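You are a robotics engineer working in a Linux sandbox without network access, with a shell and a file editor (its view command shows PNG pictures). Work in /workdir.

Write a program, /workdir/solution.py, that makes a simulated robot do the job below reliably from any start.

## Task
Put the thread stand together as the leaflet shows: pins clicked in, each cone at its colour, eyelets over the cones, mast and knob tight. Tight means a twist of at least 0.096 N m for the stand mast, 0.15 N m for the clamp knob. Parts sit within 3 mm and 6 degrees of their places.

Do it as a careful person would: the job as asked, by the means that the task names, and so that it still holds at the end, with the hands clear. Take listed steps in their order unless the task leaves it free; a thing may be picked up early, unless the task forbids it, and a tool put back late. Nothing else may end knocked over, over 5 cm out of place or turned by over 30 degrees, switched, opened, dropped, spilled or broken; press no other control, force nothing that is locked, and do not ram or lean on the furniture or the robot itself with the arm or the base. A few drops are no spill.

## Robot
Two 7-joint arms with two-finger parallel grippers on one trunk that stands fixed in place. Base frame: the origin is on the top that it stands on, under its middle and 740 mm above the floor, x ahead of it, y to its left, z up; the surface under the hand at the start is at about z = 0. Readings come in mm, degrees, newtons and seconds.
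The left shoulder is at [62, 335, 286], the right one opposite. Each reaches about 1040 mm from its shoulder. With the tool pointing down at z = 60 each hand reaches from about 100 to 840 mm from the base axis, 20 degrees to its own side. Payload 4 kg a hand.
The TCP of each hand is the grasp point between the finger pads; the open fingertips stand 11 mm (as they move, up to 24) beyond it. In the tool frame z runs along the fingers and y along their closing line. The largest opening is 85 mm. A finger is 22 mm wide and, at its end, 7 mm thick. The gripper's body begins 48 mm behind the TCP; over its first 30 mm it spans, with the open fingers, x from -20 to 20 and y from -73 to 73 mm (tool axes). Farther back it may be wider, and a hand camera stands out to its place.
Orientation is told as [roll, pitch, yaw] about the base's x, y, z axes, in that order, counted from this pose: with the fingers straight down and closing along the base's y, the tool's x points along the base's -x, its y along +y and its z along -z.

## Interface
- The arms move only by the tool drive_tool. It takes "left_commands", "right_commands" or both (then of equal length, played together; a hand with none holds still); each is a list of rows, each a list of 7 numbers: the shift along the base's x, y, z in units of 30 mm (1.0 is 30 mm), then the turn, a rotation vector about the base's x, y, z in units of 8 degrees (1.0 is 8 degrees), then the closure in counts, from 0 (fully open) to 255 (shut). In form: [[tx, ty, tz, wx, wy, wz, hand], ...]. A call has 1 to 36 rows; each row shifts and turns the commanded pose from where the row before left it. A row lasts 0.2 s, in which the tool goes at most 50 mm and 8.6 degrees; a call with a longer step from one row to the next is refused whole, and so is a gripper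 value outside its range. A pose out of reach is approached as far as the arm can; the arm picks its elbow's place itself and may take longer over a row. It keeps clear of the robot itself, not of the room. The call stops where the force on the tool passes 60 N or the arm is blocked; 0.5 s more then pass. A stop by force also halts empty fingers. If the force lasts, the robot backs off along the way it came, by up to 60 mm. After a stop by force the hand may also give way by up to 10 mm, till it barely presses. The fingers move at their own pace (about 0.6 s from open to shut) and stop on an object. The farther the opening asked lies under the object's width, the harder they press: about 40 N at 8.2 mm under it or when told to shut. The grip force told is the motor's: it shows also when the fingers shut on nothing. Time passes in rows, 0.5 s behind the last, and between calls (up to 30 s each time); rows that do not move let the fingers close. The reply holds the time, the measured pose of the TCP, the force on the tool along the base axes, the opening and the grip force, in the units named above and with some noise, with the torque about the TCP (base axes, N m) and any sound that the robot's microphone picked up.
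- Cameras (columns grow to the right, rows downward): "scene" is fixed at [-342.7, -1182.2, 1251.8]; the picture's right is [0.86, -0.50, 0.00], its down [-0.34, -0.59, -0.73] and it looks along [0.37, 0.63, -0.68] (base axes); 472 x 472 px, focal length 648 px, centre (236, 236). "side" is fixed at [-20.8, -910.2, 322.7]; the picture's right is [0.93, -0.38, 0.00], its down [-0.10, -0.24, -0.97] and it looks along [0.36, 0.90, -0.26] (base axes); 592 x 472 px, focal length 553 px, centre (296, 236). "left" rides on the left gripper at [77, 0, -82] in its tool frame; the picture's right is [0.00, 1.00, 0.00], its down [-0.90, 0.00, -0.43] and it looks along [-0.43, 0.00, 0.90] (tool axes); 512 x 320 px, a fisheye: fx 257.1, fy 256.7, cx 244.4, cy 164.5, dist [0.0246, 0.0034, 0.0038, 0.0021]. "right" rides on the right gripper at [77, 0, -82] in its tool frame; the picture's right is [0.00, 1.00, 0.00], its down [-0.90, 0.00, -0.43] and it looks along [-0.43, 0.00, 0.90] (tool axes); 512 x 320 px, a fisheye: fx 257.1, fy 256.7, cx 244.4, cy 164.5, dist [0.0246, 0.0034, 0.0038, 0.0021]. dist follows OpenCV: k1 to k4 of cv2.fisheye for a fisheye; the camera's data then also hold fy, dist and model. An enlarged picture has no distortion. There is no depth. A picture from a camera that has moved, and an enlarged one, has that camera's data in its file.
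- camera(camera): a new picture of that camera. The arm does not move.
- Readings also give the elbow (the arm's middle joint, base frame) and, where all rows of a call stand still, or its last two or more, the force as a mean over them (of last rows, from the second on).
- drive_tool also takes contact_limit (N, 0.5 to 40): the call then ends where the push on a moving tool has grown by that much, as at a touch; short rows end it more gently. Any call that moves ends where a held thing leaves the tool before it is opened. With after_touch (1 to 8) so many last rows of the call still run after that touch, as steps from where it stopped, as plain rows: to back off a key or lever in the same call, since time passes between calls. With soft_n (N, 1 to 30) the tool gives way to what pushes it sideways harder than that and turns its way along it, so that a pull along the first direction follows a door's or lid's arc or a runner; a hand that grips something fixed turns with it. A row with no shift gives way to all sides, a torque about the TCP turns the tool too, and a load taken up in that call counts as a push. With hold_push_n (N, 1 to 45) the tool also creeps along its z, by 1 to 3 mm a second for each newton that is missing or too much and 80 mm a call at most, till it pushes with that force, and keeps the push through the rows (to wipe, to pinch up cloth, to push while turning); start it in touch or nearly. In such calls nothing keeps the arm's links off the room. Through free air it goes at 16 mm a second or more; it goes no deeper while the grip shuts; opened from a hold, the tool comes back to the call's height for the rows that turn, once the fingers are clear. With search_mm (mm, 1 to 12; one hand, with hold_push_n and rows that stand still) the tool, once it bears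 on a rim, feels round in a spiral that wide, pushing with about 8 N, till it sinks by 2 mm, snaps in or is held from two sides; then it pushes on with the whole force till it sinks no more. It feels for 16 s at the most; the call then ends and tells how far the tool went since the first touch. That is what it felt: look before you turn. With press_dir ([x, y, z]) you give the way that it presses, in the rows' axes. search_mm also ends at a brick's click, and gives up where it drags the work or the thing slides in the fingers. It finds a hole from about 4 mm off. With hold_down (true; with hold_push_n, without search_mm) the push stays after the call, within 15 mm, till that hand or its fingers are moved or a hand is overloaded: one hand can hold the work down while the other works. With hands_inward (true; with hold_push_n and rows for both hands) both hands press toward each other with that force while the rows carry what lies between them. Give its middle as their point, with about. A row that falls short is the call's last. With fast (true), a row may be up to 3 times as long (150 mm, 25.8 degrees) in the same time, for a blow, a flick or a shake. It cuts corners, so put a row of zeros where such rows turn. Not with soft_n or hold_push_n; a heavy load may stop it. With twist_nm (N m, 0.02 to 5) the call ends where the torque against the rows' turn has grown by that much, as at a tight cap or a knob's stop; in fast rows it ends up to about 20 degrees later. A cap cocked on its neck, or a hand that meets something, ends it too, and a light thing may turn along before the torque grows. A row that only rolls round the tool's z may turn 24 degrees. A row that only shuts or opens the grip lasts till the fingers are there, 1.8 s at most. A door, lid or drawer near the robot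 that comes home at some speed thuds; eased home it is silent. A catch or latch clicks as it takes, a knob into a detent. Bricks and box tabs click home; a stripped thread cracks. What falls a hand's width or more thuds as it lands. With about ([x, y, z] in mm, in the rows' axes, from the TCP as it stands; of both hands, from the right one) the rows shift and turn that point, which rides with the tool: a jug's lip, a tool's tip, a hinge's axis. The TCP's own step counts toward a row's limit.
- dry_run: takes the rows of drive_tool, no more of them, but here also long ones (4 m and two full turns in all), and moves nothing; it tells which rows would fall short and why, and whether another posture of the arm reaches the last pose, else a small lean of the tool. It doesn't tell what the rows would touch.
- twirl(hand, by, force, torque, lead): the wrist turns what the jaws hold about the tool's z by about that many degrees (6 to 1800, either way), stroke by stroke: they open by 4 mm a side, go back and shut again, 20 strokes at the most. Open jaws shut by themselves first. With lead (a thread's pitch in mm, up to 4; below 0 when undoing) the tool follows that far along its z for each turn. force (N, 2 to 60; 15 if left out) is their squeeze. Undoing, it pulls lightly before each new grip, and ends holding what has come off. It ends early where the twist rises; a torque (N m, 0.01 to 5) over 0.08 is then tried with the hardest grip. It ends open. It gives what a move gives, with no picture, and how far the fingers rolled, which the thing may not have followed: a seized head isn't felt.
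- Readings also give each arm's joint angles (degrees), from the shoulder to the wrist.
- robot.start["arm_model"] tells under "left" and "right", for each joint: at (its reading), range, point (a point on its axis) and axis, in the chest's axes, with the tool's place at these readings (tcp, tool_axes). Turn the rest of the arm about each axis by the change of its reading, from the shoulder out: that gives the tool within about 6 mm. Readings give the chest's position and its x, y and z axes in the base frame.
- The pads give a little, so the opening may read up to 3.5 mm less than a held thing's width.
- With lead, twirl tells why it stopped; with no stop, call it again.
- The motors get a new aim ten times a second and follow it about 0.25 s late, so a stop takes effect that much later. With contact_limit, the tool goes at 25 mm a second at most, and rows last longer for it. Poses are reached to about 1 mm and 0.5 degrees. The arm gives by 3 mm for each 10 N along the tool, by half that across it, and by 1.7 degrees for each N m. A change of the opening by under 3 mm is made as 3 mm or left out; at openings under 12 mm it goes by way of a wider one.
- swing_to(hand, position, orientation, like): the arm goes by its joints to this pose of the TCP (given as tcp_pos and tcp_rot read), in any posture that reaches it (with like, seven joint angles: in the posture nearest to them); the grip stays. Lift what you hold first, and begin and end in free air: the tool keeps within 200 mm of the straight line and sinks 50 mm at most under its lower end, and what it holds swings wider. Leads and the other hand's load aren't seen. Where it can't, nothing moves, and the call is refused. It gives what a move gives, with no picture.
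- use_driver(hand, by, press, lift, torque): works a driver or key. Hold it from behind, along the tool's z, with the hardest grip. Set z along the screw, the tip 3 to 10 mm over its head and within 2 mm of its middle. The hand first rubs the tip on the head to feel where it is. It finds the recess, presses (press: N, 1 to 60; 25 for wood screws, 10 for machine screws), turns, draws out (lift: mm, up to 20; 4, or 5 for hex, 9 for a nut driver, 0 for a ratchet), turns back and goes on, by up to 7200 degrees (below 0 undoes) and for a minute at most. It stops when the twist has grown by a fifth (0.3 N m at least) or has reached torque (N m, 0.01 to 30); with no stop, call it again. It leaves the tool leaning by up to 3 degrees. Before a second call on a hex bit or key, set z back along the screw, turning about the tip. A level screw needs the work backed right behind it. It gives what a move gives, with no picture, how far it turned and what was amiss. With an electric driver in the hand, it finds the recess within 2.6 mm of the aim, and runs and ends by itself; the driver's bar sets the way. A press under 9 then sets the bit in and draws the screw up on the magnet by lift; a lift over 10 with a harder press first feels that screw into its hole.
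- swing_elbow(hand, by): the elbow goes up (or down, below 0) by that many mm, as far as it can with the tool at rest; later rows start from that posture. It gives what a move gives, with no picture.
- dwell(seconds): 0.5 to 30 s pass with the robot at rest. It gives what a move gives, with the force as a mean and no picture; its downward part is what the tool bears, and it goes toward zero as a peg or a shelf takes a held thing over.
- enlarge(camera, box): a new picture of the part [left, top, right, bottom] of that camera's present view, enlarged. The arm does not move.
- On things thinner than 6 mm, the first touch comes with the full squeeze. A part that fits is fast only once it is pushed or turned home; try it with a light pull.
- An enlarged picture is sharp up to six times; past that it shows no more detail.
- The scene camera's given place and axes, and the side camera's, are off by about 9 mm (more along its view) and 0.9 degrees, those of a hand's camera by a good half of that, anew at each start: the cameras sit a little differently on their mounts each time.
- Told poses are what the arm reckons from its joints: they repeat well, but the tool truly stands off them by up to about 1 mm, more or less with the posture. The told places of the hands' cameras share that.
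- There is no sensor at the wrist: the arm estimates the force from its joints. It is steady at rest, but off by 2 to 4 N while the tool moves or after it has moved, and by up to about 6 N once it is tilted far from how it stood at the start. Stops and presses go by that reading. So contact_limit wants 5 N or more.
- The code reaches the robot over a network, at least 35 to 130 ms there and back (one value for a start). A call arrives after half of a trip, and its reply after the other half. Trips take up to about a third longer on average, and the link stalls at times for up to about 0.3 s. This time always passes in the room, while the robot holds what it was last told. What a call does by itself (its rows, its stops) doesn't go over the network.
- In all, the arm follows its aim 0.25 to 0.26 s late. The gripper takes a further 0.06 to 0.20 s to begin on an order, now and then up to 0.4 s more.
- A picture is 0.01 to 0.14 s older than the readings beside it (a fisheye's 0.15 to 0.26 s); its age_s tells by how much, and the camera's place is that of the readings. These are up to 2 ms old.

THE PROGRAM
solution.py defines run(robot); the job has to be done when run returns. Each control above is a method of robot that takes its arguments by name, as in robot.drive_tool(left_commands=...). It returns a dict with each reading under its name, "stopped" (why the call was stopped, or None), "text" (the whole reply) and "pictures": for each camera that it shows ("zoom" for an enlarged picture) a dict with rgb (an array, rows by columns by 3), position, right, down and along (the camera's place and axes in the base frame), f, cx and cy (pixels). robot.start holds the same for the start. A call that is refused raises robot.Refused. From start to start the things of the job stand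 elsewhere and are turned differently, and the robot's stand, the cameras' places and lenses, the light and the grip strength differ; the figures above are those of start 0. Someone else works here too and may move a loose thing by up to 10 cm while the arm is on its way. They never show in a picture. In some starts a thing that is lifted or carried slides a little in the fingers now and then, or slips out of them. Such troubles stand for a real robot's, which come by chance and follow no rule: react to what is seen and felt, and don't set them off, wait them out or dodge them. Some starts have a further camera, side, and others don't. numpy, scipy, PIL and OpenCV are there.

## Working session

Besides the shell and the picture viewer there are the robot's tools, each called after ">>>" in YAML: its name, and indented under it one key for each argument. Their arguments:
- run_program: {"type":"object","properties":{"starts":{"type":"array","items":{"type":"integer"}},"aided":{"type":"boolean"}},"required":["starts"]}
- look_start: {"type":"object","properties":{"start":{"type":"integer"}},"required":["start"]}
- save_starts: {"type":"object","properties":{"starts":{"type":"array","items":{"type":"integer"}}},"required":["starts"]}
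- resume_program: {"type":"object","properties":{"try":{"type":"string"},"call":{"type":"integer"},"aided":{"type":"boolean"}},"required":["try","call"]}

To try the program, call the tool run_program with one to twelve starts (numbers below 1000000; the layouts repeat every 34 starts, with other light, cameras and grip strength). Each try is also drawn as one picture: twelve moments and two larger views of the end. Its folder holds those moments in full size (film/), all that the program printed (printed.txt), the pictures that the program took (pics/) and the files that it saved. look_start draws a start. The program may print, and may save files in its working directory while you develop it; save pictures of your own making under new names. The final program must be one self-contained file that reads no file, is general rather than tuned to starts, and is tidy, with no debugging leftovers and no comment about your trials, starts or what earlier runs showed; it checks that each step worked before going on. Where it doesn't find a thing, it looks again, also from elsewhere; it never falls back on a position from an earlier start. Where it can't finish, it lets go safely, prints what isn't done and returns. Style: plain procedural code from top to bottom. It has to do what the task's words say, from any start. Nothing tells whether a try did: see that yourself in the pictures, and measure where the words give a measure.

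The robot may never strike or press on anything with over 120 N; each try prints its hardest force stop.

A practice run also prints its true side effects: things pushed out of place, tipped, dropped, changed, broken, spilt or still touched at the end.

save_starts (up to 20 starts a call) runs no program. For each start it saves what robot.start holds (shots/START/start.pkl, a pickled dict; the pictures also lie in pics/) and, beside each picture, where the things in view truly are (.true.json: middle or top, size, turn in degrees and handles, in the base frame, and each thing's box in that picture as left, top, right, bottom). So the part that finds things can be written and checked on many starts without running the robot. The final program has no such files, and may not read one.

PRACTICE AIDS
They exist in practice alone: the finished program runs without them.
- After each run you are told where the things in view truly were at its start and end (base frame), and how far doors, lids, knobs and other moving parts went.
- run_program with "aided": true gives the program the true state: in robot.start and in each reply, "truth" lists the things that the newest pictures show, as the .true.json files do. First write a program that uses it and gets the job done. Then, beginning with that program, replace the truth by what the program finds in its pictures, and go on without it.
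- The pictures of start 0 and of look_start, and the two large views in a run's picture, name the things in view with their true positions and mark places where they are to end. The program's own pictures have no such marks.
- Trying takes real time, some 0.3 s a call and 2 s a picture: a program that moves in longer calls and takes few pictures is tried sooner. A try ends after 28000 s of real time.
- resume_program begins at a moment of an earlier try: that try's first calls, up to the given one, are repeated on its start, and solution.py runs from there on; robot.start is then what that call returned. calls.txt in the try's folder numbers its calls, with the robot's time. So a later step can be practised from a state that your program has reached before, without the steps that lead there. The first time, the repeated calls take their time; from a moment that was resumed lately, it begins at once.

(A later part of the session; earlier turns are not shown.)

View /workdir/tmp/e.png

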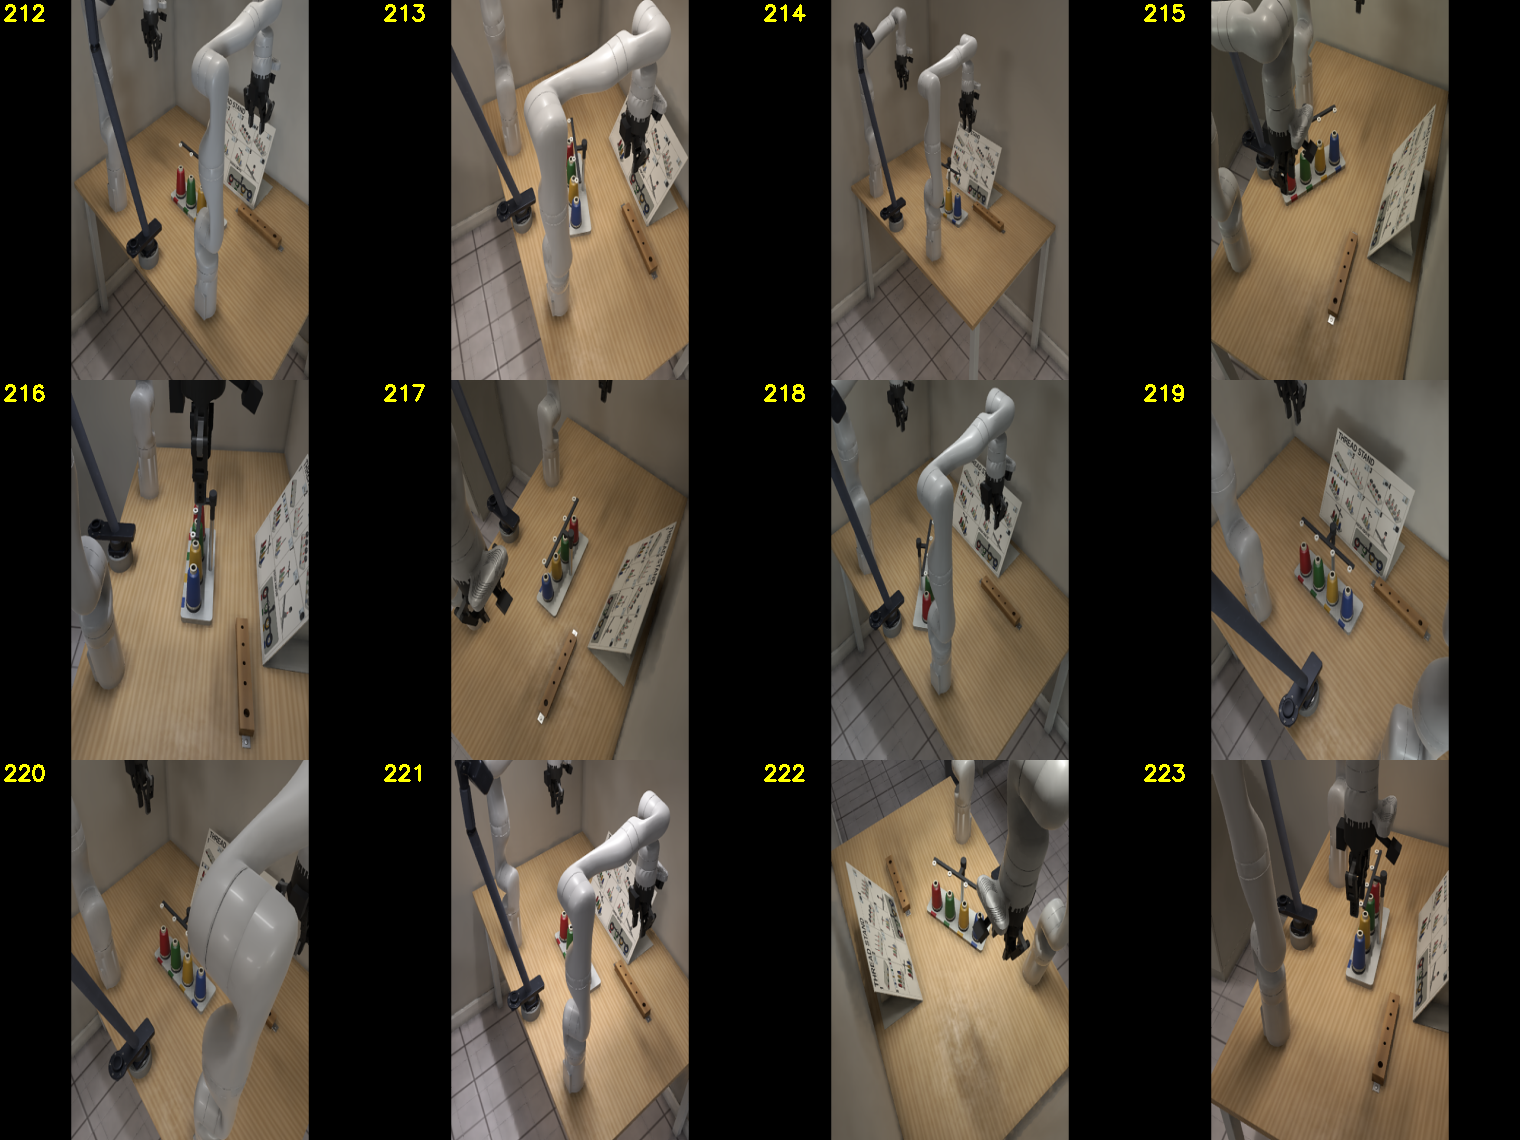

